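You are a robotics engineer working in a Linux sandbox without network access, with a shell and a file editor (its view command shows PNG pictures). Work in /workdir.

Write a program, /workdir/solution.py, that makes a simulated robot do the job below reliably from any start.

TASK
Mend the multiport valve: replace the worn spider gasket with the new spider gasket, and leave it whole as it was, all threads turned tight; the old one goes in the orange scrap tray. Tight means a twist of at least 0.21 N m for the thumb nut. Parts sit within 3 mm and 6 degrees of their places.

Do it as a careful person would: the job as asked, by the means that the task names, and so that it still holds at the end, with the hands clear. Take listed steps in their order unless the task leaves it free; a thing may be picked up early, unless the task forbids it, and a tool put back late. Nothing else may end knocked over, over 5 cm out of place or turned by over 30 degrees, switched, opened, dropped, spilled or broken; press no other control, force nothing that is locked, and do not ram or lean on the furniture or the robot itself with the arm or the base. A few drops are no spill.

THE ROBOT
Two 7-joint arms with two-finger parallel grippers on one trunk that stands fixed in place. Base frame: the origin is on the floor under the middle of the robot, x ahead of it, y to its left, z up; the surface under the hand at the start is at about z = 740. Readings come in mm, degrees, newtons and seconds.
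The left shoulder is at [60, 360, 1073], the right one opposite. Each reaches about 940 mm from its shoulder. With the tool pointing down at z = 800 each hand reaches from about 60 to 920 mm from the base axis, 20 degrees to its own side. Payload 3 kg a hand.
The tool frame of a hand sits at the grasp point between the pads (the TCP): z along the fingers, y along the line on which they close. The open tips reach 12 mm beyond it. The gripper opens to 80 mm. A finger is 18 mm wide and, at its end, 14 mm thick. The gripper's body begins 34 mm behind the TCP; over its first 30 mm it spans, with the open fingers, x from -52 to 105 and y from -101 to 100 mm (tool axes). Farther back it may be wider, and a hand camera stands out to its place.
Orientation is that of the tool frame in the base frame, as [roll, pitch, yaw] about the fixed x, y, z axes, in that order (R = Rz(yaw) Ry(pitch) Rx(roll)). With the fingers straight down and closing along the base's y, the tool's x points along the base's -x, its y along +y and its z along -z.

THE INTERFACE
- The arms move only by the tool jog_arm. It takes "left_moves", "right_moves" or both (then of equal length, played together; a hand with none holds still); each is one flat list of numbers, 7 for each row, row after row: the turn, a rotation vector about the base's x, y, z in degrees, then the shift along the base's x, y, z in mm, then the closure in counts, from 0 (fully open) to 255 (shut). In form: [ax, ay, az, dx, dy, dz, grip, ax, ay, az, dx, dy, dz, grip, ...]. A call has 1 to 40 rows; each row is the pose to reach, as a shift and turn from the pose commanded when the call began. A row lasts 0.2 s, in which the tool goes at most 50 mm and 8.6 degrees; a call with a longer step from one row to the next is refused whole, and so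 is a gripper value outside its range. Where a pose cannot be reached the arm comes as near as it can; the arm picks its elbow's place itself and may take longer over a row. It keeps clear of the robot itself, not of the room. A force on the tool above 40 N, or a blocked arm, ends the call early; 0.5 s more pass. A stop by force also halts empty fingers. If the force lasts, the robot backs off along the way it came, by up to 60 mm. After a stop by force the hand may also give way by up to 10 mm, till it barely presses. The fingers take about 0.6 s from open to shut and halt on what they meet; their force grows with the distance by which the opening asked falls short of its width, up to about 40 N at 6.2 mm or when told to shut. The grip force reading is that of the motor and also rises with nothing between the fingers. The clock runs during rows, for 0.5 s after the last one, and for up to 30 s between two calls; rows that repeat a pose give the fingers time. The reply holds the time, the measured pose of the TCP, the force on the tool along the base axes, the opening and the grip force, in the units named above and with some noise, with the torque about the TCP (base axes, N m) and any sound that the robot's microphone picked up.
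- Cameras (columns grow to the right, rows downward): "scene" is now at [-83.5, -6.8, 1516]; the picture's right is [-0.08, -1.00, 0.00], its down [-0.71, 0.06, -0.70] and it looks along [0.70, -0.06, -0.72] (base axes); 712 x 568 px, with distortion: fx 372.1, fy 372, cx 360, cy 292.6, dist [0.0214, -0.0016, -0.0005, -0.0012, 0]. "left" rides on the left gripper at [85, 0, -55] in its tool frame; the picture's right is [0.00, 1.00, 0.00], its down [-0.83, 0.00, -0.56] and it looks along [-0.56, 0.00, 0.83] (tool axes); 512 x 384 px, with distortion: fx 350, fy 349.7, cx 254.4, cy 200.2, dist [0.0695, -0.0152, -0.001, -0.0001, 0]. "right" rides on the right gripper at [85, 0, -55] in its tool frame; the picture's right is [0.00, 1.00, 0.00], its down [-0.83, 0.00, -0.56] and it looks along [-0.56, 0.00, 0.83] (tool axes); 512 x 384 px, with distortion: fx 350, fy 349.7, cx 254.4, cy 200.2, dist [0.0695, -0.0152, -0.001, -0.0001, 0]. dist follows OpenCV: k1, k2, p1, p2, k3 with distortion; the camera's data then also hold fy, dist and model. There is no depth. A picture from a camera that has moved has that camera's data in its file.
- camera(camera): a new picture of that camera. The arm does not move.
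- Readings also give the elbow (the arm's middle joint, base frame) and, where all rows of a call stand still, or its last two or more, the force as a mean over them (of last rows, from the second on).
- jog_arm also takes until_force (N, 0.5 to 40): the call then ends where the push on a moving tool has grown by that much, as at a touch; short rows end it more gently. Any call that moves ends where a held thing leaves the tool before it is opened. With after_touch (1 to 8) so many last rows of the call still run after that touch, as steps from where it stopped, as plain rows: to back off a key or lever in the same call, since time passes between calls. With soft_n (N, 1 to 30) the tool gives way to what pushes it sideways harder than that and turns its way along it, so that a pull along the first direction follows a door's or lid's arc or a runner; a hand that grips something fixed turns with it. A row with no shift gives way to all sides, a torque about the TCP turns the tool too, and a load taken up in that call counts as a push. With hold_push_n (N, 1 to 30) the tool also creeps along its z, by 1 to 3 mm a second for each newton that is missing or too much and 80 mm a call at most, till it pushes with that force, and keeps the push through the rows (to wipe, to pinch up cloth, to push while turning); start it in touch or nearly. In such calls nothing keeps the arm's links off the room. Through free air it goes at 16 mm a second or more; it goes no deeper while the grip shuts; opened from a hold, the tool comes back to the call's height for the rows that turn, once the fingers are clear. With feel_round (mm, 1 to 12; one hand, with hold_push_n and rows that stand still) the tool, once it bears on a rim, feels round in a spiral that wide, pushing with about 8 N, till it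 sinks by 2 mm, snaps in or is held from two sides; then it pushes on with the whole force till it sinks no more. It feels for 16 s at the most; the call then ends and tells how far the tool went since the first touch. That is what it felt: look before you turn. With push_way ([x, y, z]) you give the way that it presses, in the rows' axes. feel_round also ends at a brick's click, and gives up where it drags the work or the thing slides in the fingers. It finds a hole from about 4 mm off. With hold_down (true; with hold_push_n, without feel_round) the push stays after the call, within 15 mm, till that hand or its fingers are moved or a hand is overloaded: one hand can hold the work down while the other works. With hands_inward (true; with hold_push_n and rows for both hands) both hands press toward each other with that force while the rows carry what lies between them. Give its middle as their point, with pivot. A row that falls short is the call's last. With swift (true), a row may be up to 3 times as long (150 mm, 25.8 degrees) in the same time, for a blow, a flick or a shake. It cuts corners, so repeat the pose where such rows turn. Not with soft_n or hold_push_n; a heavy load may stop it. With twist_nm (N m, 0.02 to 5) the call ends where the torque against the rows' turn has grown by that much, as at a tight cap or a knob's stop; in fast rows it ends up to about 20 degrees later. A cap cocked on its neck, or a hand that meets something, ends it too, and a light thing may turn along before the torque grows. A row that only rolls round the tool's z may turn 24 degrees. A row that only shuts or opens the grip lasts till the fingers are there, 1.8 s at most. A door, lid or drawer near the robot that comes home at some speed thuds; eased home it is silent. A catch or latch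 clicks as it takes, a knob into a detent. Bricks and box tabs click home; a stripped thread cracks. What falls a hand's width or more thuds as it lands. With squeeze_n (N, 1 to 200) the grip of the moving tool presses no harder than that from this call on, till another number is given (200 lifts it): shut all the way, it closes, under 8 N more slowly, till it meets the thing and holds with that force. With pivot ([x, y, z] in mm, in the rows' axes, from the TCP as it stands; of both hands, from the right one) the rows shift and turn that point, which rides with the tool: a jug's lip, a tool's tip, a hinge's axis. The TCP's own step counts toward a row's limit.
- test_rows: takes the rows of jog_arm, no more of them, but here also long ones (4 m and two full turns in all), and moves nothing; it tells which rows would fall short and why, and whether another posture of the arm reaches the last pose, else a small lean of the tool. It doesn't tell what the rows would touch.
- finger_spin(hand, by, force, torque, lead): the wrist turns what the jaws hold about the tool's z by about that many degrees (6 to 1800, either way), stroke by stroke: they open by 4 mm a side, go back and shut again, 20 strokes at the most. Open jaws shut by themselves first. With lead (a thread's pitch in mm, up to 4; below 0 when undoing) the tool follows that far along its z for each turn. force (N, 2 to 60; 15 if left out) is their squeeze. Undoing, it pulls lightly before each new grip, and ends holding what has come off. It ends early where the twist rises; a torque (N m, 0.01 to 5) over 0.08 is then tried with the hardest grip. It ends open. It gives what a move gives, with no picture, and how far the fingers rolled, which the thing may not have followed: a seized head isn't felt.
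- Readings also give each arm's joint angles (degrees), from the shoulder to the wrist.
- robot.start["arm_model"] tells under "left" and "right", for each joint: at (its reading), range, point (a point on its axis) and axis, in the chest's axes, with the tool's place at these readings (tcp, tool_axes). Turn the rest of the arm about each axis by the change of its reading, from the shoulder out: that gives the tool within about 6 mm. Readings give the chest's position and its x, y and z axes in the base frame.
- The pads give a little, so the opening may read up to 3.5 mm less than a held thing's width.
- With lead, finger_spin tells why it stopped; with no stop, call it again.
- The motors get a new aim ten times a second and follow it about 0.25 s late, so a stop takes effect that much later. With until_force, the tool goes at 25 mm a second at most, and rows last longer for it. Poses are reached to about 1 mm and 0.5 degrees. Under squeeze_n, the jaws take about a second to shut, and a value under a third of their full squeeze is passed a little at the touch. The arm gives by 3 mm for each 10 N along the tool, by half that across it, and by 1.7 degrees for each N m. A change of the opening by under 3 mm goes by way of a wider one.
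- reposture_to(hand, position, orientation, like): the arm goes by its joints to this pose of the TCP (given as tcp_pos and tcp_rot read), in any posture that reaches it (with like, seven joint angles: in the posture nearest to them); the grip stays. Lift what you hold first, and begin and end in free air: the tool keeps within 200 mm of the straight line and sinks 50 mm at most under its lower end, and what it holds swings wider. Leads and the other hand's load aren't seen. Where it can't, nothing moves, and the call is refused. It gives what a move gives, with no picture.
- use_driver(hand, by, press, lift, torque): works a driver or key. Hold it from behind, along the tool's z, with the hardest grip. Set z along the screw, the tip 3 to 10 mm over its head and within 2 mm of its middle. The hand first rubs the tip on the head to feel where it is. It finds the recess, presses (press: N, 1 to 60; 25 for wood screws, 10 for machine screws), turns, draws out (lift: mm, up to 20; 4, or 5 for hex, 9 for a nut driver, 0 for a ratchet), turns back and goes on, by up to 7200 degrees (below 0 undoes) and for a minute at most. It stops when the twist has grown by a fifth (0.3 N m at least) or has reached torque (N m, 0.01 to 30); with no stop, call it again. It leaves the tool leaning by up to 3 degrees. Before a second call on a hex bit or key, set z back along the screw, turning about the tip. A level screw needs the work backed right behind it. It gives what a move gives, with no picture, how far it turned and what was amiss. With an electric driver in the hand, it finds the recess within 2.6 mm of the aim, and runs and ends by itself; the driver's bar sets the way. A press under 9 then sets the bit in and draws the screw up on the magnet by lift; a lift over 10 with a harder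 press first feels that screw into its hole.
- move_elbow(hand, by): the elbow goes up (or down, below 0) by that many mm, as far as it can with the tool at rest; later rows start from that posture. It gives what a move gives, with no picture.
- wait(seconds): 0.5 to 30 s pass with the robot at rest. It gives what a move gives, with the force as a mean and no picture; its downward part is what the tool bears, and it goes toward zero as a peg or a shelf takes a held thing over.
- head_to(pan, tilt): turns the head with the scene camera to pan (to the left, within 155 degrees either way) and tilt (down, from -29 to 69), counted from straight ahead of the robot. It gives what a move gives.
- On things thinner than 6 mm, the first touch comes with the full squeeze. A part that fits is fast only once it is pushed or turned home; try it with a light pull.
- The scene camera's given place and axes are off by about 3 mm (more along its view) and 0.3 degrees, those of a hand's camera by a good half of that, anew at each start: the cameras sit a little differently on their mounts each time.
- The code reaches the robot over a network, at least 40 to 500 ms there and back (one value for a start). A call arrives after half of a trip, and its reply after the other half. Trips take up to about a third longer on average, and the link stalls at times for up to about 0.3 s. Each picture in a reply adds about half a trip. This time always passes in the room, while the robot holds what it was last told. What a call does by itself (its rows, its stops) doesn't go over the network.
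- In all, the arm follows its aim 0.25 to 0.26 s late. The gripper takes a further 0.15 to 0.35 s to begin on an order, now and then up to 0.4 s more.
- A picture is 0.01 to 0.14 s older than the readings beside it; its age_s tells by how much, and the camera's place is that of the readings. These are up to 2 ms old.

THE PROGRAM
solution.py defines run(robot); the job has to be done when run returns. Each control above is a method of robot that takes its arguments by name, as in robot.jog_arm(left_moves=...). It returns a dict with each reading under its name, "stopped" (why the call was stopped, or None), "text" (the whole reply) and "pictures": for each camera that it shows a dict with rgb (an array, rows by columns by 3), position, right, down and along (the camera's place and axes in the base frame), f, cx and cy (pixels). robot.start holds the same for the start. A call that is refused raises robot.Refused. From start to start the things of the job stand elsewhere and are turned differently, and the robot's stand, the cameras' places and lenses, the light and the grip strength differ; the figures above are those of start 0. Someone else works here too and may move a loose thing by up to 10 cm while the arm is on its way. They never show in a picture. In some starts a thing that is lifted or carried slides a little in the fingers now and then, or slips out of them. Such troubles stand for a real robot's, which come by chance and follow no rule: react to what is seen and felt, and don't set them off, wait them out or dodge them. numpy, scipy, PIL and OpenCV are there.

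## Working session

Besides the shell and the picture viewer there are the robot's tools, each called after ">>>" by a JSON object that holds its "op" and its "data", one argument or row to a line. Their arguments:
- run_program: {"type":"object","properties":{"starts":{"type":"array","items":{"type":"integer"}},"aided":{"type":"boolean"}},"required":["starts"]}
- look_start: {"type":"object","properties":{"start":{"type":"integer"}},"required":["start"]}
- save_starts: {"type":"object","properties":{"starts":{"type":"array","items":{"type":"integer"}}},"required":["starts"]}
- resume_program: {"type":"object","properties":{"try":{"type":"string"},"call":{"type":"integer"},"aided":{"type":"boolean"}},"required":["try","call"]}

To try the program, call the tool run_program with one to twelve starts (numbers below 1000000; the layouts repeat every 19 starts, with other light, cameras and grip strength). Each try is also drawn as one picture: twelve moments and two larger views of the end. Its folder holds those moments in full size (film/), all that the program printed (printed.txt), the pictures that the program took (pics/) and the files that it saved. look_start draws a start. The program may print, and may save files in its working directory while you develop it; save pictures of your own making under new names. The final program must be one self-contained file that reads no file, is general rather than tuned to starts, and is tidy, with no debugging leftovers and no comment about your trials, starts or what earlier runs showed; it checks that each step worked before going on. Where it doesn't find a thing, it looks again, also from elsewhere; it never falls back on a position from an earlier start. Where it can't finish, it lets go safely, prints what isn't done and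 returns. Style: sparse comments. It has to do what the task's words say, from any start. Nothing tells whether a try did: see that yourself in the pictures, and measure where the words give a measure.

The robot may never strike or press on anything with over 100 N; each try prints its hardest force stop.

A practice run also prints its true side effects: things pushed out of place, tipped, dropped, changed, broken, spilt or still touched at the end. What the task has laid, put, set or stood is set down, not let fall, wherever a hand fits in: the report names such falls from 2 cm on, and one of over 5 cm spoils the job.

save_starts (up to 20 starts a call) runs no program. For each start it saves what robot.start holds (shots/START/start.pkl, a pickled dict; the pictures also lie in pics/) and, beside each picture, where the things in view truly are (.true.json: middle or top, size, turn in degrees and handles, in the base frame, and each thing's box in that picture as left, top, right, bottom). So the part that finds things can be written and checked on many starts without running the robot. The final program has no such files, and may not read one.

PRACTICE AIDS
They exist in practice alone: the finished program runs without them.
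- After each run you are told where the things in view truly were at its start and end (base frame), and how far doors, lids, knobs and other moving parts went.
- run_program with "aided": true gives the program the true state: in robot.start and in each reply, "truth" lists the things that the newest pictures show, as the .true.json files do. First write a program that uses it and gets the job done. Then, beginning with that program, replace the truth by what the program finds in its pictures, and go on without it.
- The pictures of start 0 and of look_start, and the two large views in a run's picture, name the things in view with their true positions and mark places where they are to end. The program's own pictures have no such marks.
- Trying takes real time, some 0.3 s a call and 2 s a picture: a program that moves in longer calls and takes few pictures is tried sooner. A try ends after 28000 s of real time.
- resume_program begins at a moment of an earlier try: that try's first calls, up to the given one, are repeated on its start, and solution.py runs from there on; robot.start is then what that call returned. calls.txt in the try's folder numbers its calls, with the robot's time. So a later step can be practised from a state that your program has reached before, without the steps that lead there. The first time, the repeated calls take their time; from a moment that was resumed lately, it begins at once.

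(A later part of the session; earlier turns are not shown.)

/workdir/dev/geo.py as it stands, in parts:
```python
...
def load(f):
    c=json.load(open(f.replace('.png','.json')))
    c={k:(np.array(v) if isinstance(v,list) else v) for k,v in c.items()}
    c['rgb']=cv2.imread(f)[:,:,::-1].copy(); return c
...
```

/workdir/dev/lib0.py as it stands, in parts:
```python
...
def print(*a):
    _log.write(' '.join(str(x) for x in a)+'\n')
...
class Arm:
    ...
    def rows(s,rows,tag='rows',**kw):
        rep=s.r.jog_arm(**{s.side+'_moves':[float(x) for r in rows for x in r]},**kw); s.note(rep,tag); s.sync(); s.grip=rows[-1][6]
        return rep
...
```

View /workdir/dev/m.png

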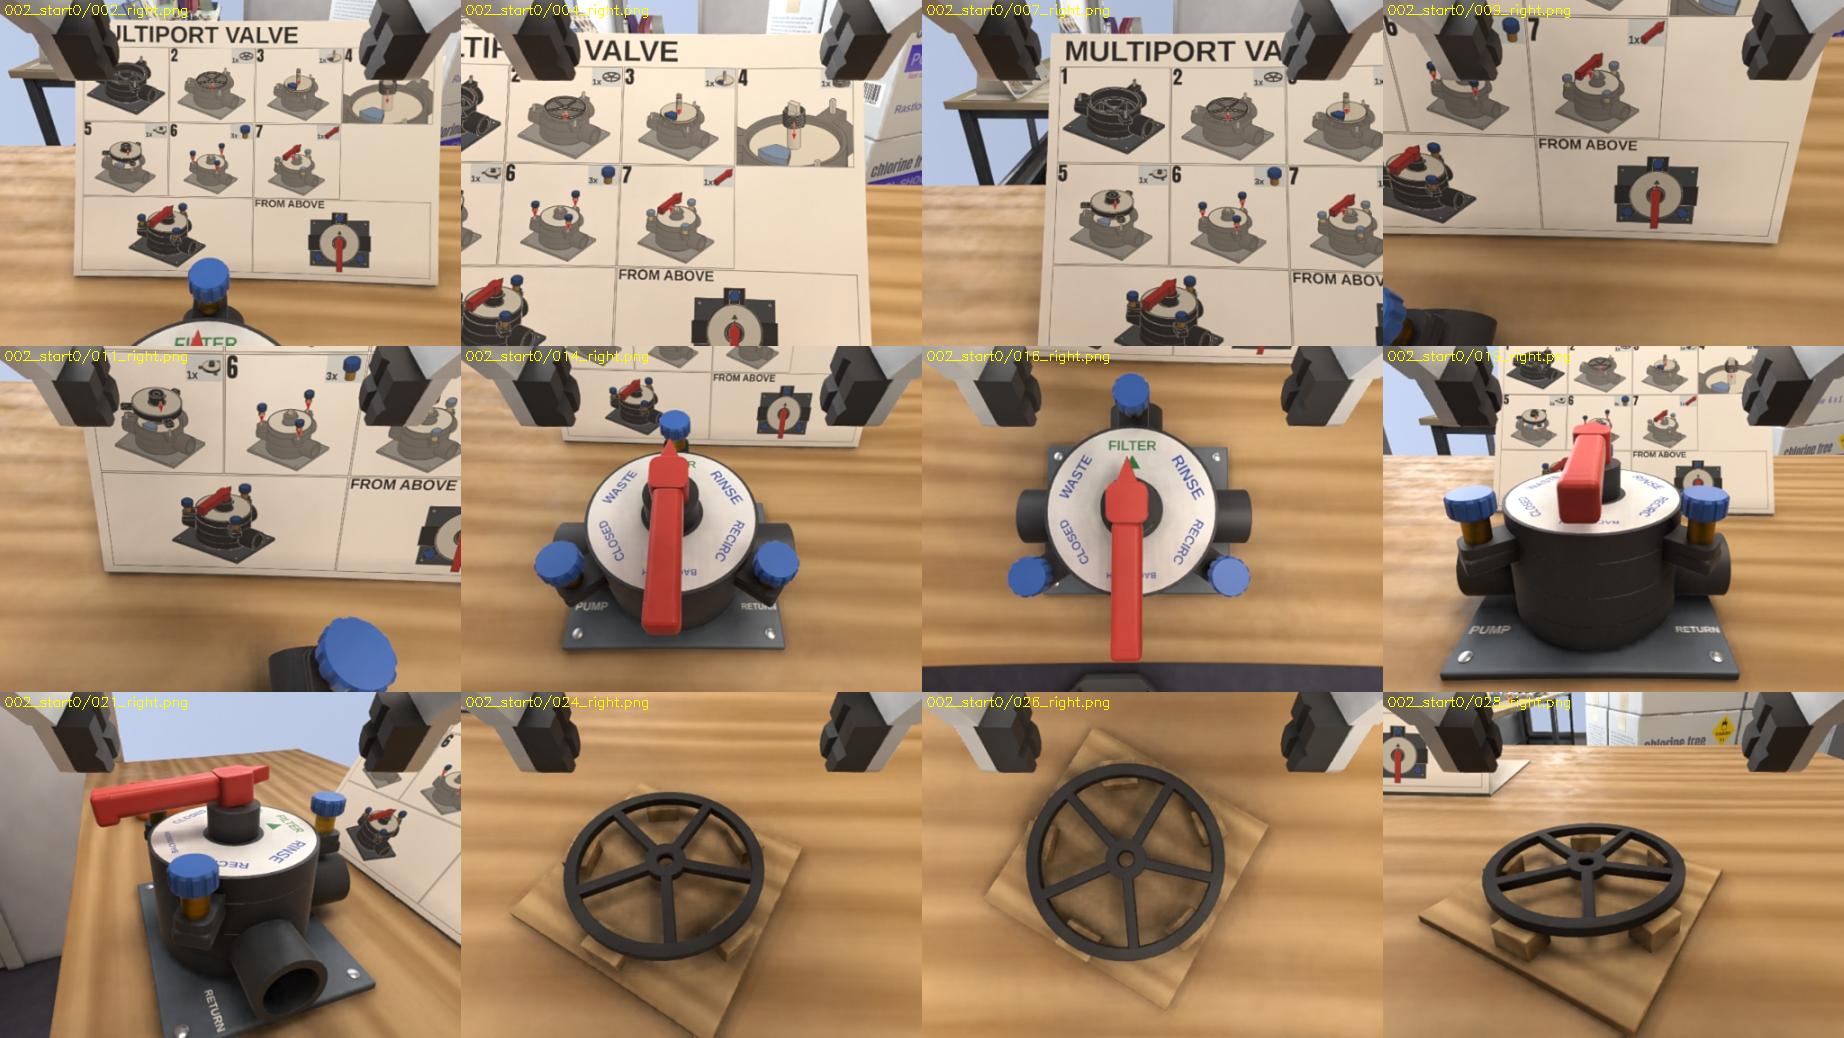

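View /workdir/dev/m2.png

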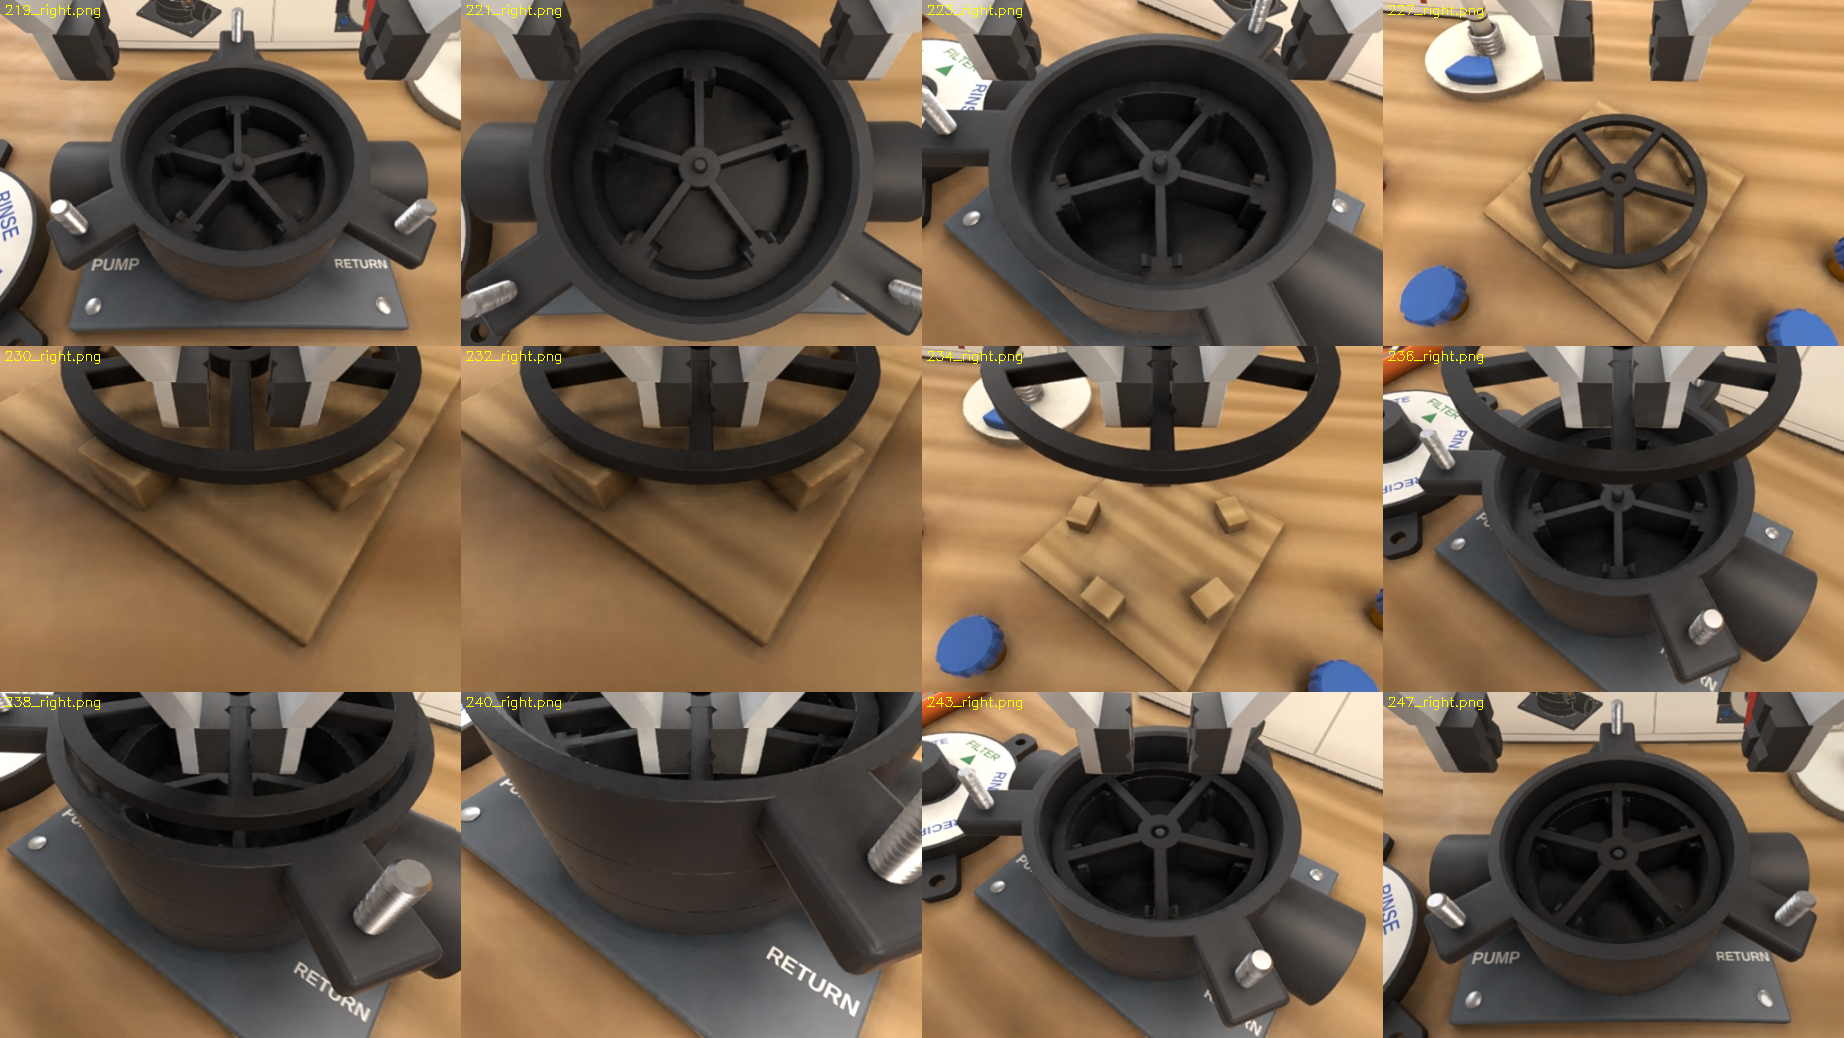

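View /workdir/dev/m3.png

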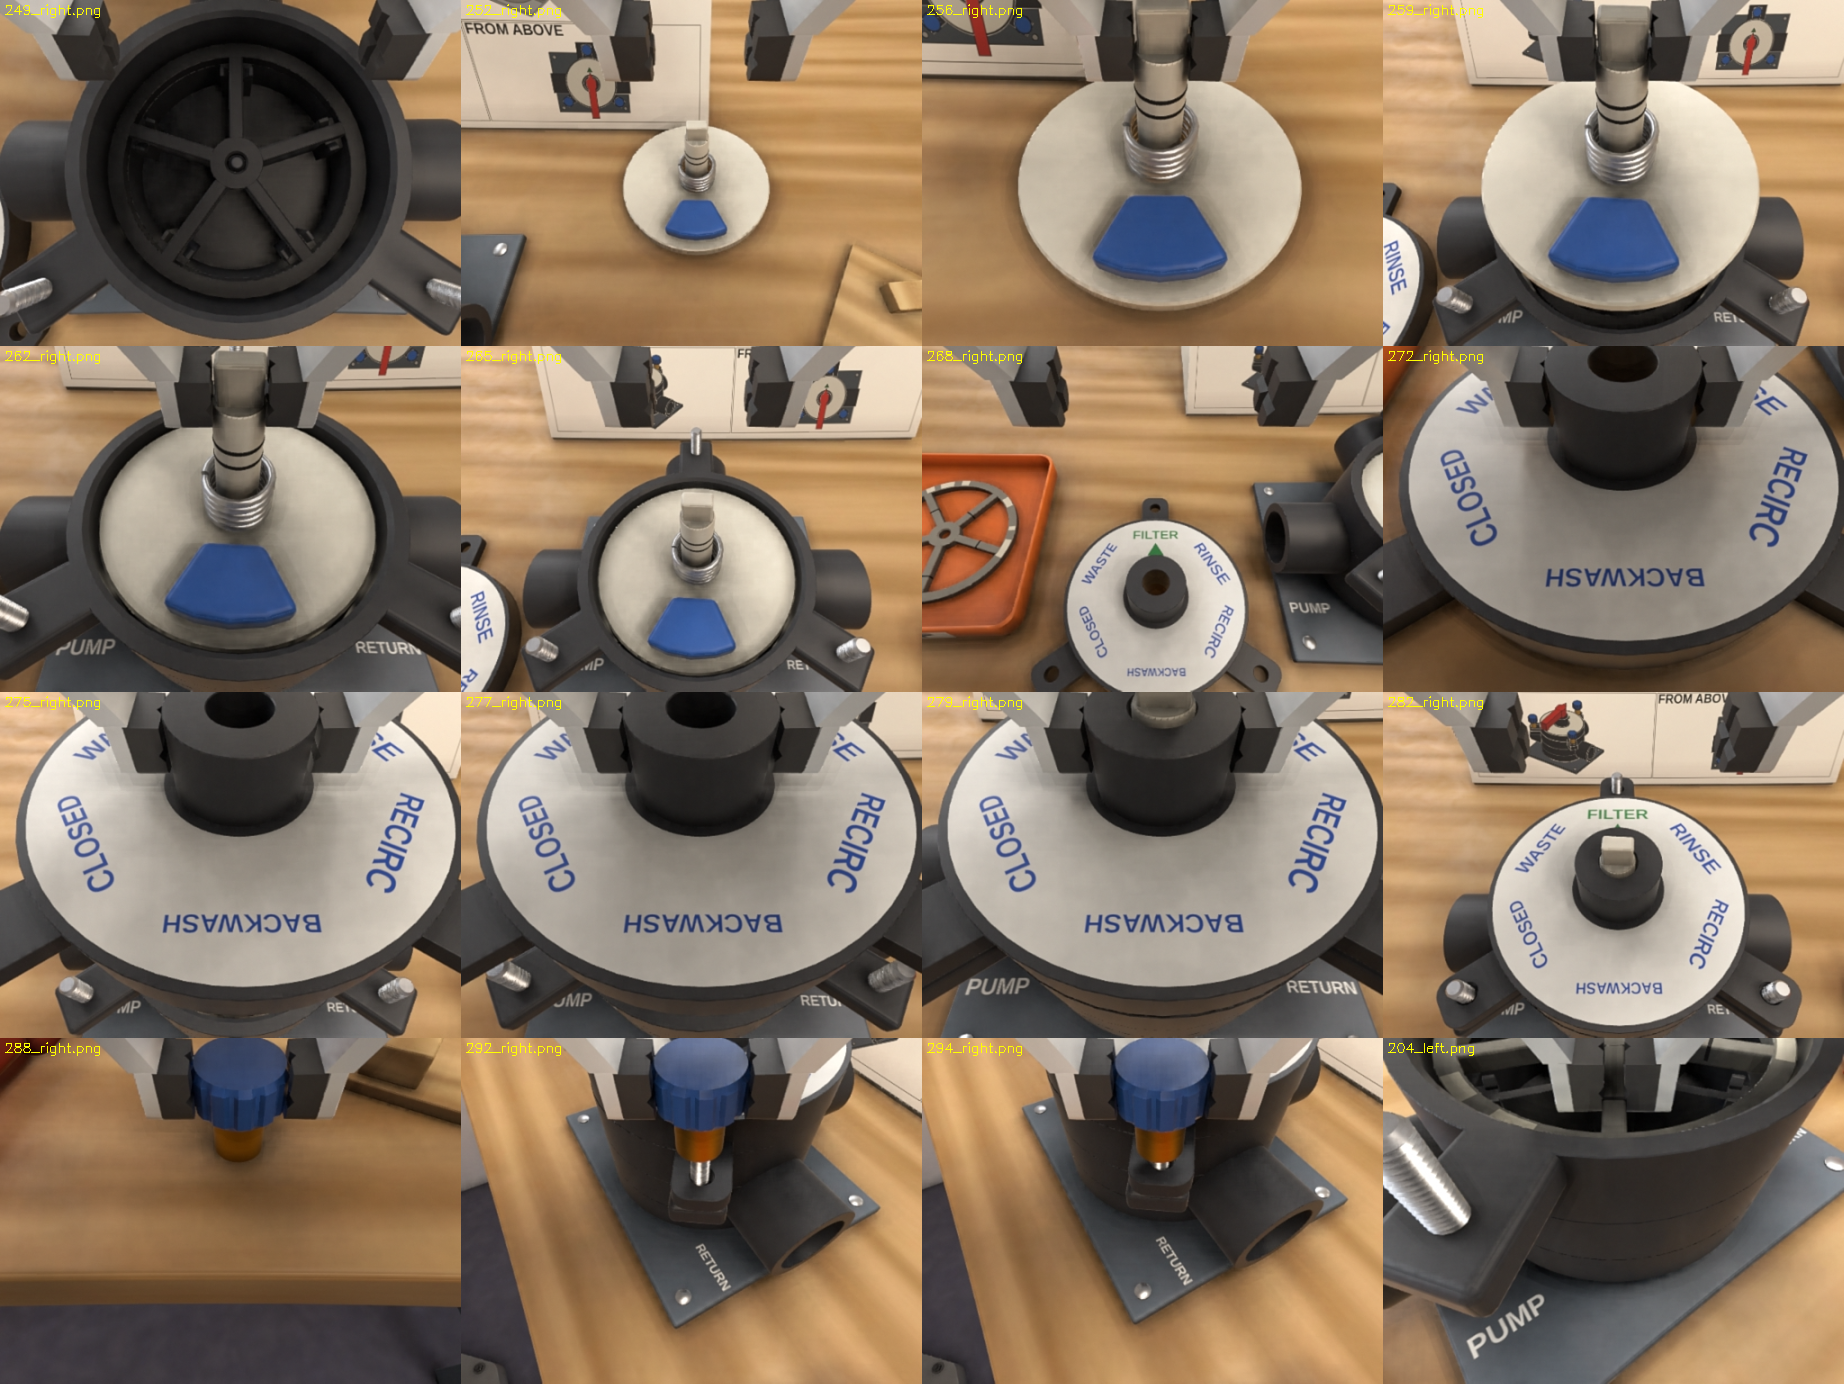

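```bash
mkdir -p /workdir/src; cd /workdir; cat runs/002_start0/pics/014_right.json; echo; grep -n "test_rows" dev/e*.py | head; ls runs/009_start0; grep -h -A3 -i "test_rows\|fall short" runs/00[2-9]_start0/printed.txt runs/00[2-9]_start0/log.txt 2>/dev/null | cut -c1-400 | head -30; head -c 1500 runs/010_start0/calls.txt; python3 - <<'E'
import pickle
s=pickle.load(open('/workdir/shots/0/start.pkl','rb'))
print(s.keys()); print(s['arm_model']['right']); print({k:v for k,v in s['pictures']['right'].items() if k!='rgb'})
E
```

```text
{"position": [530.8, -129.5, 1066.7], "right": [-0.0007, 1.0, -0.0037], "down": [0.8246, 0.0027, 0.5657], "along": [0.5657, -0.0027, -0.8246], "f": 350.0, "cx": 254.4, "cy": 200.2, "fy": 349.7, "dist": [0.0695, -0.0152, -0.001, -0.0001, 0], "model": "radial", "age_s": 0.039}
calls.txt
film
film.png
log.txt
pics
printed.txt
solution.py
1 3.2 s jog_arm
2 3.3 s camera
3 5.5 s jog_arm
4 5.6 s camera
5 7.5 s jog_arm
6 7.6 s camera
7 9.4 s jog_arm
8 9.6 s camera
9 10.4 s jog_arm
10 12.1 s jog_arm
11 13.6 s jog_arm
12 14.8 s jog_arm
13 14.9 s camera
14 17.2 s jog_arm
15 18.1 s jog_arm
16 18.2 s camera
17 19.7 s jog_arm
18 22.1 s jog_arm
19 22.2 s camera
20 24.5 s jog_arm
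21 24.6 s camera
22 27.7 s jog_arm
23 28.9 s jog_arm
24 29.1 s camera
25 83.3 s finger_spin
26 83.3 s camera
27 83.5 s camera
28 152.3 s finger_spin
29 152.3 s camera
30 153.2 s jog_arm
31 156.6 s jog_arm
32 157.9 s jog_arm
33 161.3 s jog_arm
34 162.6 s jog_arm
35 162.8 s camera
36 163.6 s jog_arm
37 165.3 s jog_arm
38 168.7 s jog_arm
39 169.9 s jog_arm
40 173.3 s jog_arm
41 174.7 s jog_arm
42 174.8 s camera
43 175.7 s jog_arm
44 175.8 s camera
45 176.9 s jog_arm
46 179.3 s jog_arm
47 181.0 s jog_arm
48 182.6 s jog_arm
49 184.2 s jog_arm
50 185.4 s jog_arm
51 187.0 s jog_arm
52 187.1 s camera
53 189.6 s jog_arm
54 190.8 s jog_arm
55 192.2 s jog_arm
56 196.0 s jog_arm
57 200.2 s jog_arm
58 204.0 s jog_arm
59 207.8 s jog_arm
60 211.8 s jog_arm
61 216.0 s jog_arm
62 220.0 s jog_arm
63 224.1 s jog_arm
64 228.0 s jog_arm
65 231.8 s jog_arm
66 235.8 s jog_arm
67 237.2 s jog_arm
68 238.0 s jog_arm
69 241.8 s jog_arm
70 246.0 s jog_arm
71 247.4 s jog_arm
72 248.2 s jog_arm
73 251.9 s jog_arm
74 256.0 s jog_arm
75 257.4 s jog_arm
76 258.4 s jog_arm
77 259.3 s jog_arm
78 261.9 s jog_arm
79 265.4 s jog_arm
80 266.9 s jog_arm
81 268.7 s jog_arm
82 269.9 s jodict_keys(['stopped', 'text', 'time', 'left_tcp_pos', 'left_tcp_rot', 'left_wrist_force', 'left_moment', 'left_grip_width', 'left_grasp_force', 'left_joint angles', 'left_elbow', 'right_tcp_pos', 'right_tcp_rot', 'right_wrist_force', 'right_moment', 'right_grip_width', 'right_grasp_force', 'right_joint angles', 'right_elbow', 'chest position', 'chest axes', 'head pan, tilt', 'pictures', 'arm_model'])
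{'at': [-3.41, -13.77, -0.55, 127.69, -0.15, 66.07, -3.89], 'range': [[-164.0, 164.0], [-99.0, 99.0], [-164.0, 164.0], [6.0, 174.0], [-164.0, 164.0], [-33.0, 179.0], [-209.0, 119.0]], 'point': [[60.0, -360.0, 0.0], [60.0, -360.0, 0.0], [-15.1, -355.5, 306.9], [64.8, -361.1, 326.6], [448.4, -387.4, 246.3], [448.4, -387.4, 246.3], [536.2, -393.3, 139.3]], 'axis': [[0.0, 0.0, 1.0], [0.0595, 0.9982, 0.0], [-0.2377, 0.0142, 0.9712], [0.0688, 0.9976, 0.0023], [0.912, -0.062, -0.4055], [0.0678, 0.9977, -0.0001], [0.0001, -0.0001, -1.0]], 'slides': [False, False, False, False, False, False, False], 'tcp': [536.2, -393.3, 39.3], 'tool_axes': [[-1.0, -0.0001, -0.0001], [-0.0001, 1.0, -0.0001], [0.0001, -0.0001, -1.0]]}
{'position': array([ 451.8, -393.6, 1167.3]), 'right': array([-0.e+00,  1.e+00, -7.e-04]), 'down': array([8.273e-01, 3.000e-04, 5.618e-01]), 'along': array([ 5.618e-01, -5.000e-04, -8.273e-01]), 'f': 350.0, 'cx': 254.4, 'cy': 200.2, 'fy': 349.7, 'dist': array([ 0.0695, -0.0152, -0.001 , -0.0001,  0.    ]), 'model': 'radial', 'age_s': 0.042}
```

```bash
cd /workdir; cat > src/a_head.py <<'E'
"""Replace the spider gasket of a multiport valve.

Lengths are in mm and angles in degrees. A pose is a 4 x 4 matrix. A part's frame has its origin
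on its axis at its foot; the valve's frame lies on the table with x toward the FILTER mark.
"""
import cv2
import numpy as np
from scipy.ndimage import map_coordinates
from scipy.spatial.transform import Rotation

UP = np.array([0.0, 0.0, 1.0])


# ---------------------------------------------------------------- geometry

def polar(r, angle, z=0.0):
    a = np.radians(angle)
    return np.array([r * np.cos(a), r * np.sin(a), z])


def wrap(angle, period=360.0):
    return (angle + period / 2) % period - period / 2


def pose_at(p, yaw=0.0):
    T = np.eye(4)
    T[:3, :3] = Rotation.from_euler('z', yaw, degrees=True).as_matrix()
    T[:3, 3] = p
    return T


def tool_at(p, yaw=0.0, lean=0.0):
    """Fingers down, closing across the heading yaw; lean tips them toward that heading."""
    T = pose_at(p)
    T[:3, :3] = Rotation.from_euler('ZY', [yaw, 180 - lean], degrees=True).as_matrix()
    return T


def nudge(v):
    T = pose_at(v[:3])
    T[:3, :3] = Rotation.from_rotvec(v[3:], degrees=True).as_matrix()
    return T


def inv(T):
    return np.linalg.inv(T)


def apply(T, P):
    return np.asarray(P, float) @ T[:3, :3].T + T[:3, 3]


def yaw_of(T):
    return np.degrees(np.arctan2(-T[0, 1], T[1, 1]))


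def tilt_of(T):
    return np.degrees(np.arccos(np.clip(T[2, 2], -1, 1)))


def flat(v):
    return float(np.hypot(v[0], v[1]))

E
cat > src/b_vis.py <<'E'

# ---------------------------------------------------------------- outlines

class Wall:
    """An upright wall from z0 to z1; the cue is higher inside it than outside."""

    def __init__(self, points, normals, z0, z1, cue):
        self.points, self.normals = np.asarray(points, float), np.asarray(normals, float)
        self.z0, self.z1, self.cue = z0, z1, cue

    def outline(self, eye):
        faces = ((eye[:2] - self.points) * self.normals).sum(1) > 0
        P = np.c_[self.points, np.where(faces, self.z0, self.z1)]
        N = np.c_[self.normals, np.zeros(len(P))]
        return P, np.cross(UP, N), N


class Rod:
    """The two flanks of an upright cylinder."""

    def __init__(self, r, z0, z1, cue):
        self.r, self.z, self.cue = r, np.linspace(z0, z1, 10), cue

    def outline(self, eye):
        toward = np.degrees(np.arctan2(eye[1], eye[0]))
        aside = np.degrees(np.arccos(min(1.0, self.r / max(flat(eye), 1e-6))))
        N = np.array([polar(1, toward + s * aside) for s in (-1, 1) for _ in self.z])
        return N * self.r + np.outer(np.tile(self.z, 2), UP), np.tile(UP, (len(N), 1)), N


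def arc(r, z0, z1, cue, centre=(0, 0, 0), span=(0, 360), inward=False, gap=3.0):
    count = max(2, int(np.radians(span[1] - span[0]) * r / gap))
    a = np.radians(span[0] + (np.arange(count) + 0.5) / count * (span[1] - span[0]))
    N = np.c_[np.cos(a), np.sin(a)]
    return Wall(N * r + centre[:2], -N if inward else N, z0, z1, cue)


def sides(corners, z0, z1, cue, turn=0.0, gap=3.0):
    """Straight walls through the corners, with the inside on their left."""
    corners = np.asarray(corners, float) @ pose_at(0, turn)[:2, :2].T
    points, normals = [], []
    for a, b in zip(corners, corners[1:]):
        length = flat(b - a)
        count = max(1, int(length / gap))
        points += [a + (b - a) * (i + 0.5) / count for i in range(count)]
        normals += [np.array([b[1] - a[1], a[0] - b[0]]) / length] * count
    return Wall(points, normals, z0, z1, cue)


def bar(x0, x1, half, z0, z1, cue, turn=0.0, gap=3.0):
    return [sides([(x0, -half), (x1, -half)], z0, z1, cue, turn, gap),
            sides([(x1, half), (x0, half)], z0, z1, cue, turn, gap)]


# ---------------------------------------------------------------- pictures

class View:
    """A picture. mount is the correction to its camera's place, shared by that camera's pictures."""

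    def __init__(self, picture, mount, tool=None, opening=80.0):
        self.rgb = cv2.GaussianBlur(np.asarray(picture['rgb'], np.float32), (0, 0), 0.7)
        self.given = pose_at(picture['position'])
        u, _, vt = np.linalg.svd(np.array([picture[k] for k in ('right', 'down', 'along')], float).T)
        self.given[:3, :3] = u @ vt
        self.focal = np.array([picture['f'], picture.get('fy', picture['f'])], float)
        self.centre = np.array([picture['cx'], picture['cy']], float)
        self.dist = np.asarray(picture.get('dist', np.zeros(5)), float)
        self.mount, self.tool, self.cues = mount, tool, {}
        self.clear = np.zeros(self.rgb.shape[:2], np.uint8)
        self.clear[3:-3, 3:-3] = 1
        if tool is not None:
            for s in (-1, 1):
                finger = [(x, s * (opening / 2 + y), z) for x in (-10, 10)
                          for y, z in ((0, 13), (15, 13), (15, -4), (0, -30), (34, -30))]
                hull = cv2.convexHull(self.project(apply(tool, finger)).round().astype(np.int32))
                cv2.fillConvexPoly(self.clear, hull, 0)

    @property
    def camera(self):
        return self.given @ nudge(self.mount)

    def project(self, P, camera=None):
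        q = apply(inv(self.camera if camera is None else camera), P)
        x, y = np.clip(q[..., :2] / np.maximum(q[..., 2:], 1.0), -1.6, 1.6).T
        k1, k2, p1, p2, k3 = self.dist
        r2 = x * x + y * y
        k = 1 + r2 * (k1 + r2 * (k2 + r2 * k3))
        return np.stack([x * k + 2 * p1 * x * y + p2 * (r2 + 2 * x * x),
                         y * k + 2 * p2 * x * y + p1 * (r2 + 2 * y * y)]).T * self.focal + self.centre

    def cue(self, name):
        if name not in self.cues:
            r, g, b = np.moveaxis(self.rgb, 2, 0)
            total = r + g + b + 30
            self.cues[name] = {
                'red': lambda: (r - g) / total * 1.5,
                'blue': lambda: (b - np.maximum(r, g)) / total * 1.5,
                'green': lambda: (g - np.maximum(r, b)) / total * 3,
                'cool': lambda: (b - r) / total * 1.5,
                'warm': lambda: (r - b) / total * 1.5,
                'pale': lambda: np.sqrt(b / 255),
                'dark': lambda: -np.sqrt(total / 765),
            }[name]()
        return self.cues[name]

    def sample(self, image, uv):
        return map_coordinates(image, [uv[..., 1], uv[..., 0]], order=1, mode='nearest')

    def sees(self, uv):
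        return map_coordinates(self.clear, [uv[..., 1], uv[..., 0]], order=0, mode='constant') > 0

    def overhead(self, name, centre, half, cell):
        """The cue on the level plane through centre, and where it is seen; x runs along the rows."""
        ticks = np.arange(-int(half / cell), int(half / cell) + 1) * cell
        x, y = np.meshgrid(ticks, ticks)
        uv = self.project(np.c_[x.ravel(), y.ravel(), np.zeros(x.size)] + centre).reshape(x.shape + (2,))
        return self.sample(self.cue(name), uv).astype(np.float32), self.sees(uv)


def edges(view, model, pose, reach):
    """Model points, their normals in the picture and the edges found within reach pixels."""
    eye = apply(inv(pose), view.camera[:3, 3])
    steps = np.arange(-reach - 1, reach + 1.01, 0.5)
    found = []
    for shape in model:
        P, T, N = shape.outline(eye)
        uv = view.project(apply(pose, P))
        along = view.project(apply(pose, P + 0.2 * T)) - uv
        n = np.c_[along[:, 1], -along[:, 0]] / (np.linalg.norm(along, axis=1)[:, None] + 1e-9)
        n *= np.where(((view.project(apply(pose, P + 0.2 * N)) - uv) * n).sum(1) < 0, -1, 1)[:, None]
        seen = view.sees(uv + 3 * n) & view.sees(uv - 3 * n)
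        P, uv, n = P[seen], uv[seen], n[seen]
        line = uv[:, None] + steps[:, None] * n[:, None]
        profile = view.sample(view.cue(shape.cue), line)
        drop = (profile[:, :-4] - profile[:, 4:]) * view.sees(line[:, 2:-2])
        i = np.argmax(drop * (1 - 0.5 * (steps[2:-2] / reach) ** 2), 1).clip(1, drop.shape[1] - 2)
        a, b, c = (drop[np.arange(len(i)), i + k] for k in (-1, 0, 1))
        offset = steps[2 + i] + 0.25 * ((a - c) / np.minimum(a - 2 * b + c, -1e-6)).clip(-1, 1)
        found.append(np.c_[P, n, uv + offset[:, None] * n, ((b - 0.025) / 0.04).clip(0, 1)])
    return np.vstack(found)


def fit(views, model, pose, slack, frame=None, mounts=(), reaches=(10, 6, 4, 2.5, 2.5)):
    """The pose that lays the model on the edges in the views, and the share of it that agrees.

    slack is the expected error along and about the axes of frame; mounts are refined as well.
    """
    frame = pose if frame is None else frame
    spread = np.concatenate([slack] + [[1.8, 1.8, 1.8, 0.18, 0.18, 0.18]] * len(mounts))
    x = np.concatenate([np.zeros(6)] + list(mounts))

    def moved(v):
        for i, mount in enumerate(mounts):
            mount[:] = v[6 * i + 6:6 * i + 12]
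        return frame @ nudge(v[:6]) @ inv(frame) @ pose

    def misses(v):
        T = moved(v)
        return np.concatenate([((view.project(apply(T, e[:, :3])) - e[:, 5:7]) * e[:, 3:5]).sum(1)
                               for view, e in zip(views, found)])

    for reach in reaches:
        found = [edges(view, model, moved(x), reach) for view in views]
        strength = np.concatenate([e[:, 7] for e in found])
        if len(strength) < 12:
            return moved(x), 0.0
        r = misses(x)
        J = np.array([misses(x + 1e-3 * d) - r for d in np.eye(len(x))]).T / 1e-3
        step = np.zeros(len(x))
        for scale in np.geomspace(reach / 2, max(0.6, reach / 5), 8):
            w = strength / (1 + ((r + J @ step) / scale) ** 2) ** 2
            step = -np.linalg.solve(J.T @ (J * w[:, None]) + np.diag(spread ** -2), J.T @ (w * r) + x / spread ** 2)
        x = x + step
    return moved(x), float(np.mean((np.abs(misses(x)) < 1.3) & (strength > 0.5)))


def search(view, model, guess, radius, turns, cell=1.5, count=1):
    """Likely upright poses within radius of guess, best first, by matching edge directions."""
    eye = view.camera[:3, 3]
    shapes = [s.outline(apply(inv(guess), eye))[0] for s in model]
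    level = guess[2, 3] + np.vstack(shapes)[:, 2].mean()
    centre = np.array([guess[0, 3], guess[1, 3], level])
    size = int((np.linalg.norm(np.vstack(shapes)[:, :2], axis=1).max() + 30) / cell)
    half = (int(radius / cell) + size + 0.5) * cell
    slopes = {}
    for name in {s.cue for s in model}:
        image, seen = view.overhead(name, centre, half, cell)
        image = cv2.GaussianBlur(image, (0, 0), 1.0)
        g = np.dstack([cv2.Sobel(image, cv2.CV_32F, 1, 0), cv2.Sobel(image, cv2.CV_32F, 0, 1)]) / 8
        g *= (cv2.erode(seen.astype(np.uint8), np.ones((3, 3))) / (np.linalg.norm(g, axis=2) + 0.03))[..., None]
        slopes[name] = g.astype(np.float32)
    best = None
    for turn in turns:
        T = guess @ pose_at(0, turn)
        stamps = {name: np.zeros((2 * size + 1, 2 * size + 1, 2), np.float32) for name in slopes}
        total = 0
        for shape in model:
            P, _, N = shape.outline(apply(inv(T), eye))
            ray = apply(T, P) - eye
            at = (eye + ray * ((level - eye[2]) / ray[:, 2:]) - centre)[:, :2] / cell
            i, j = (at.round().astype(int) + size).clip(0, 2 * size).T
            np.add.at(stamps[shape.cue], (j, i), -(N @ T[:3, :3].T)[:, :2])
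            total += len(P)
        score = sum(cv2.matchTemplate(slopes[k], stamps[k], cv2.TM_CCORR) for k in slopes) / total
        if best is None:
            best, best_turn = score, np.full(score.shape, float(turn))
        best_turn[score > best] = turn
        best = np.maximum(best, score)
    poses = []
    for _ in range(count):
        j, i = np.unravel_index(best.argmax(), best.shape)
        shift = (np.array([i, j]) - best.shape[0] // 2) * cell
        poses.append((pose_at([*shift, 0]) @ guess @ pose_at(0, best_turn[j, i]), float(best[j, i])))
        cv2.circle(best, (int(i), int(j)), int(20 / cell), -1, -1)
    return poses

E
cat > dev/t.py <<'E'
import sys,json,glob,os
sys.path.insert(0,'/workdir/dev')
import numpy as np
np.set_printoptions(precision=2,suppress=True,linewidth=200)
for f in sorted(glob.glob('/workdir/src/[a-c]_*.py')): exec(open(f).read())
CAM=np.eye(4); CAM[:3,:3]=np.array([[0,1,0],[-0.8273,0,-0.5618],[-0.5618,0,0.8273]]).T; CAM[:3,3]=[85,0,-55]
def LV(f,mount=None,opening=80):
    c=json.load(open(f.replace('.png','.json'))); c['rgb']=cv2.imread(f)[:,:,::-1].copy()
    mount=np.zeros(6) if mount is None else mount
    v=View(c,mount)
    if 'scene' not in f: v=View(c,mount,v.given@inv(CAM),opening)
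    v.raw=c['rgb']; v.name=f
    return v
def show(T): return f'{T[:3,3]} yaw {yaw_of(T):.2f} tilt {tilt_of(T):.2f}'
def draw(v,items,sc=2,mask=True):
    im=cv2.resize(v.raw[:,:,::-1],None,fx=sc,fy=sc,interpolation=cv2.INTER_CUBIC)
    if mask:
        cs,_=cv2.findContours(cv2.resize(v.clear,None,fx=sc,fy=sc,interpolation=0),cv2.RETR_LIST,cv2.CHAIN_APPROX_NONE); cv2.drawContours(im,cs,-1,(255,0,255),1)
    for model,T in items:
        for s in model:
            P=s.outline(apply(inv(T),v.camera[:3,3]))[0]
            for u in v.project(apply(T,P)):
                cv2.circle(im,tuple(np.round(((u+.5)*sc-.5)*16).astype(int).tolist()),18,(0,255,0),-1,cv2.LINE_AA,4)
    return im if 'scene' in v.name else im[::-1,::-1].copy()
def grid(ims,cols,out='/workdir/dev/m.png'):
    ims=[cv2.resize(i,ims[0].shape[1::-1]) for i in ims]
    while len(ims)%cols: ims.append(np.zeros_like(ims[0]))
    cv2.imwrite(out,np.vstack([np.hstack(ims[i:i+cols]) for i in range(0,len(ims),cols)]))
def top(v,c,half,s=4,gain=1,gridstep=10):
    g=(np.arange(int(2*half*s))+.5)/s-half
    Y,X=np.meshgrid(-g,-g)
    uv=v.project(np.c_[X.ravel()+c[0],Y.ravel()+c[1],np.full(X.size,c[2])]).reshape(X.shape+(2,)).astype(np.float32)
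    im=cv2.remap(v.raw[:,:,::-1],uv[...,0],uv[...,1],cv2.INTER_CUBIC)
    im=(im.astype(np.float32)*gain).clip(0,255).astype(np.uint8)
    if gridstep:
        for a in range(-int(half//gridstep)*gridstep,int(half)+1,gridstep):
            for b in range(-int(half//gridstep)*gridstep,int(half)+1,gridstep):
                cv2.circle(im,(int((half-b)*s),int((half-a)*s)),2 if a==0 or b==0 else 1,(0,255,255),-1)
    return im
E
cat > dev/v1.py <<'E'
exec(open('/workdir/dev/t.py').read())
m=np.zeros(6)
vs=[LV(f'/workdir/runs/002_start0/pics/{n:03d}_right.png',m) for n in (14,16,19,21)]
def model(rd=70,zd=111,rn=14.7,z0=116,z1=130,rc=92):
    return [arc(rd,zd,zd,'pale')]+[arc(rn,z0,z1,'blue',polar(rc,a),gap=2) for a in (0,125,-125)]
T,q=fit(vs,model(),pose_at([680,-110,740]),[5,5,3,.01,.01,3],mounts=[m])
print(show(T),q,m)
for rd in (69,69.5,70,70.5,71):
  for zd in (110,110.5,111,111.5,112):
    m[:]=0
    T,q=fit(vs,model(rd,zd),pose_at([680,-110,740]),[5,5,3,.01,.01,3],mounts=[m])
    e=np.concatenate([((v.project(apply(T,e[:,:3]))-e[:,5:7])*e[:,3:5]).sum(1) for v in vs for e in [edges(v,model(rd,zd),T,3)]])
    print(rd,zd,show(T),round(q,3),m,np.median(abs(e)).round(3))
m[:]=0
T,q=fit(vs,model(),pose_at([680,-110,740]),[5,5,3,.01,.01,3],mounts=[m])
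grid([draw(v,[(model(),T)],1.8) for v in vs],2)
E
time python3 dev/v1.py
```

```text
[ 680.45 -110.11  738.03] yaw -0.11 tilt 0.00 0.664612676056338 [ 2.23  0.57 -3.18 -0.16  0.14 -0.02]
69 110 [ 680.59 -110.54  739.07] yaw 0.08 tilt 0.00 0.795 [ 2.13  1.31 -0.   -0.04  0.11 -0.01] 0.395
69 110.5 [ 680.54 -110.48  738.51] yaw 0.05 tilt 0.00 0.776 [ 2.22  1.13  0.11 -0.06  0.1  -0.02] 0.409
69 111 [ 680.56 -110.5   738.03] yaw 0.01 tilt 0.00 0.73 [ 2.23  1.2   0.16 -0.05  0.1  -0.04] 0.396
69 111.5 [ 680.57 -110.52  737.53] yaw -0.01 tilt 0.00 0.686 [ 2.28  1.23  0.25 -0.05  0.08 -0.03] 0.425
69 112 [ 680.59 -110.54  737.04] yaw -0.01 tilt 0.00 0.638 [ 2.31  1.27  0.31 -0.04  0.07 -0.02] 0.444
69.5 110 [ 680.59 -110.45  739.2 ] yaw -0.03 tilt 0.00 0.807 [ 2.08  1.25 -1.59 -0.05  0.12  0.04] 0.343
69.5 110.5 [ 680.57 -110.36  738.63] yaw -0.05 tilt 0.00 0.771 [ 2.1   0.98 -1.41 -0.1   0.14  0.01] 0.377
69.5 111 [ 680.6  -110.35  738.13] yaw -0.07 tilt 0.00 0.729 [ 2.15  0.91 -1.33 -0.12  0.13 -0.02] 0.435
69.5 111.5 [ 680.63 -110.35  737.62] yaw -0.08 tilt 0.00 0.681 [ 2.24  1.04 -1.4  -0.1   0.11 -0.01] 0.474
69.5 112 [ 680.63 -110.38  737.14] yaw -0.02 tilt 0.00 0.657 [ 2.23  1.15 -1.51 -0.08  0.1   0.01] 0.543
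70 110 [ 680.54 -110.37  739.26] yaw -0.06 tilt 0.00 0.792 [ 2.    1.   -3.16 -0.1   0.14  0.03] 0.43
70 110.5 [ 680.49 -110.25  738.64] yaw -0.10 tilt 0.00 0.735 [ 2.04  0.8  -3.16 -0.12  0.16  0.01] 0.462
70 111 [ 680.45 -110.11  738.03] yaw -0.11 tilt 0.00 0.665 [ 2.23  0.57 -3.18 -0.16  0.14 -0.02] 0.491
70 111.5 [ 680.48 -110.07  737.55] yaw -0.18 tilt 0.00 0.628 [ 2.47  0.7  -3.29 -0.14  0.1  -0.04] 0.518
70 112 [ 680.54 -110.11  737.11] yaw -0.14 tilt 0.00 0.604 [ 2.48  0.91 -3.4  -0.11  0.09 -0.03] 0.577
70.5 110 [ 680.53 -110.15  739.29] yaw 0.02 tilt 0.00 0.71 [ 2.04  1.09 -5.26 -0.08  0.15 -0.  ] 0.514
70.5 110.5 [ 680.49 -110.05  738.73] yaw -0.19 tilt 0.00 0.641 [ 2.1   0.93 -5.27 -0.1   0.16 -0.02] 0.519
70.5 111 [ 680.4  -109.86  738.1 ] yaw -0.30 tilt 0.00 0.607 [ 2.35  0.61 -5.19 -0.15  0.15 -0.05] 0.497
70.5 111.5 [ 680.41 -109.85  737.6 ] yaw -0.27 tilt 0.00 0.598 [ 2.44  0.68 -5.21 -0.14  0.13 -0.05] 0.567
70.5 112 [ 680.47 -109.89  737.14] yaw -0.23 tilt 0.00 0.565 [ 2.51  0.82 -5.28 -0.12  0.11 -0.05] 0.672
71 110 [ 680.5  -109.92  739.33] yaw 0.24 tilt 0.00 0.645 [ 2.18  0.96 -7.21 -0.1   0.14 -0.03] 0.543
71 110.5 [ 680.56 -110.04  738.83] yaw -0.32 tilt 0.00 0.59 [ 1.94  0.92 -7.2  -0.12  0.16 -0.  ] 0.504
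71 111 [ 680.46 -109.75  738.24] yaw -0.48 tilt 0.00 0.594 [ 2.22  0.66 -7.19 -0.15  0.17 -0.05] 0.471
71 111.5 [ 680.39 -109.62  737.64] yaw -0.47 tilt 0.00 0.581 [ 2.43  0.41 -7.11 -0.19  0.15 -0.06] 0.597
71 112 [ 680.46 -109.68  737.14] yaw -0.27 tilt 0.00 0.567 [ 2.46  0.54 -7.13 -0.17  0.13 -0.05] 0.75
real	0m5.026s
user	0m4.952s
sys	0m0.181s
```

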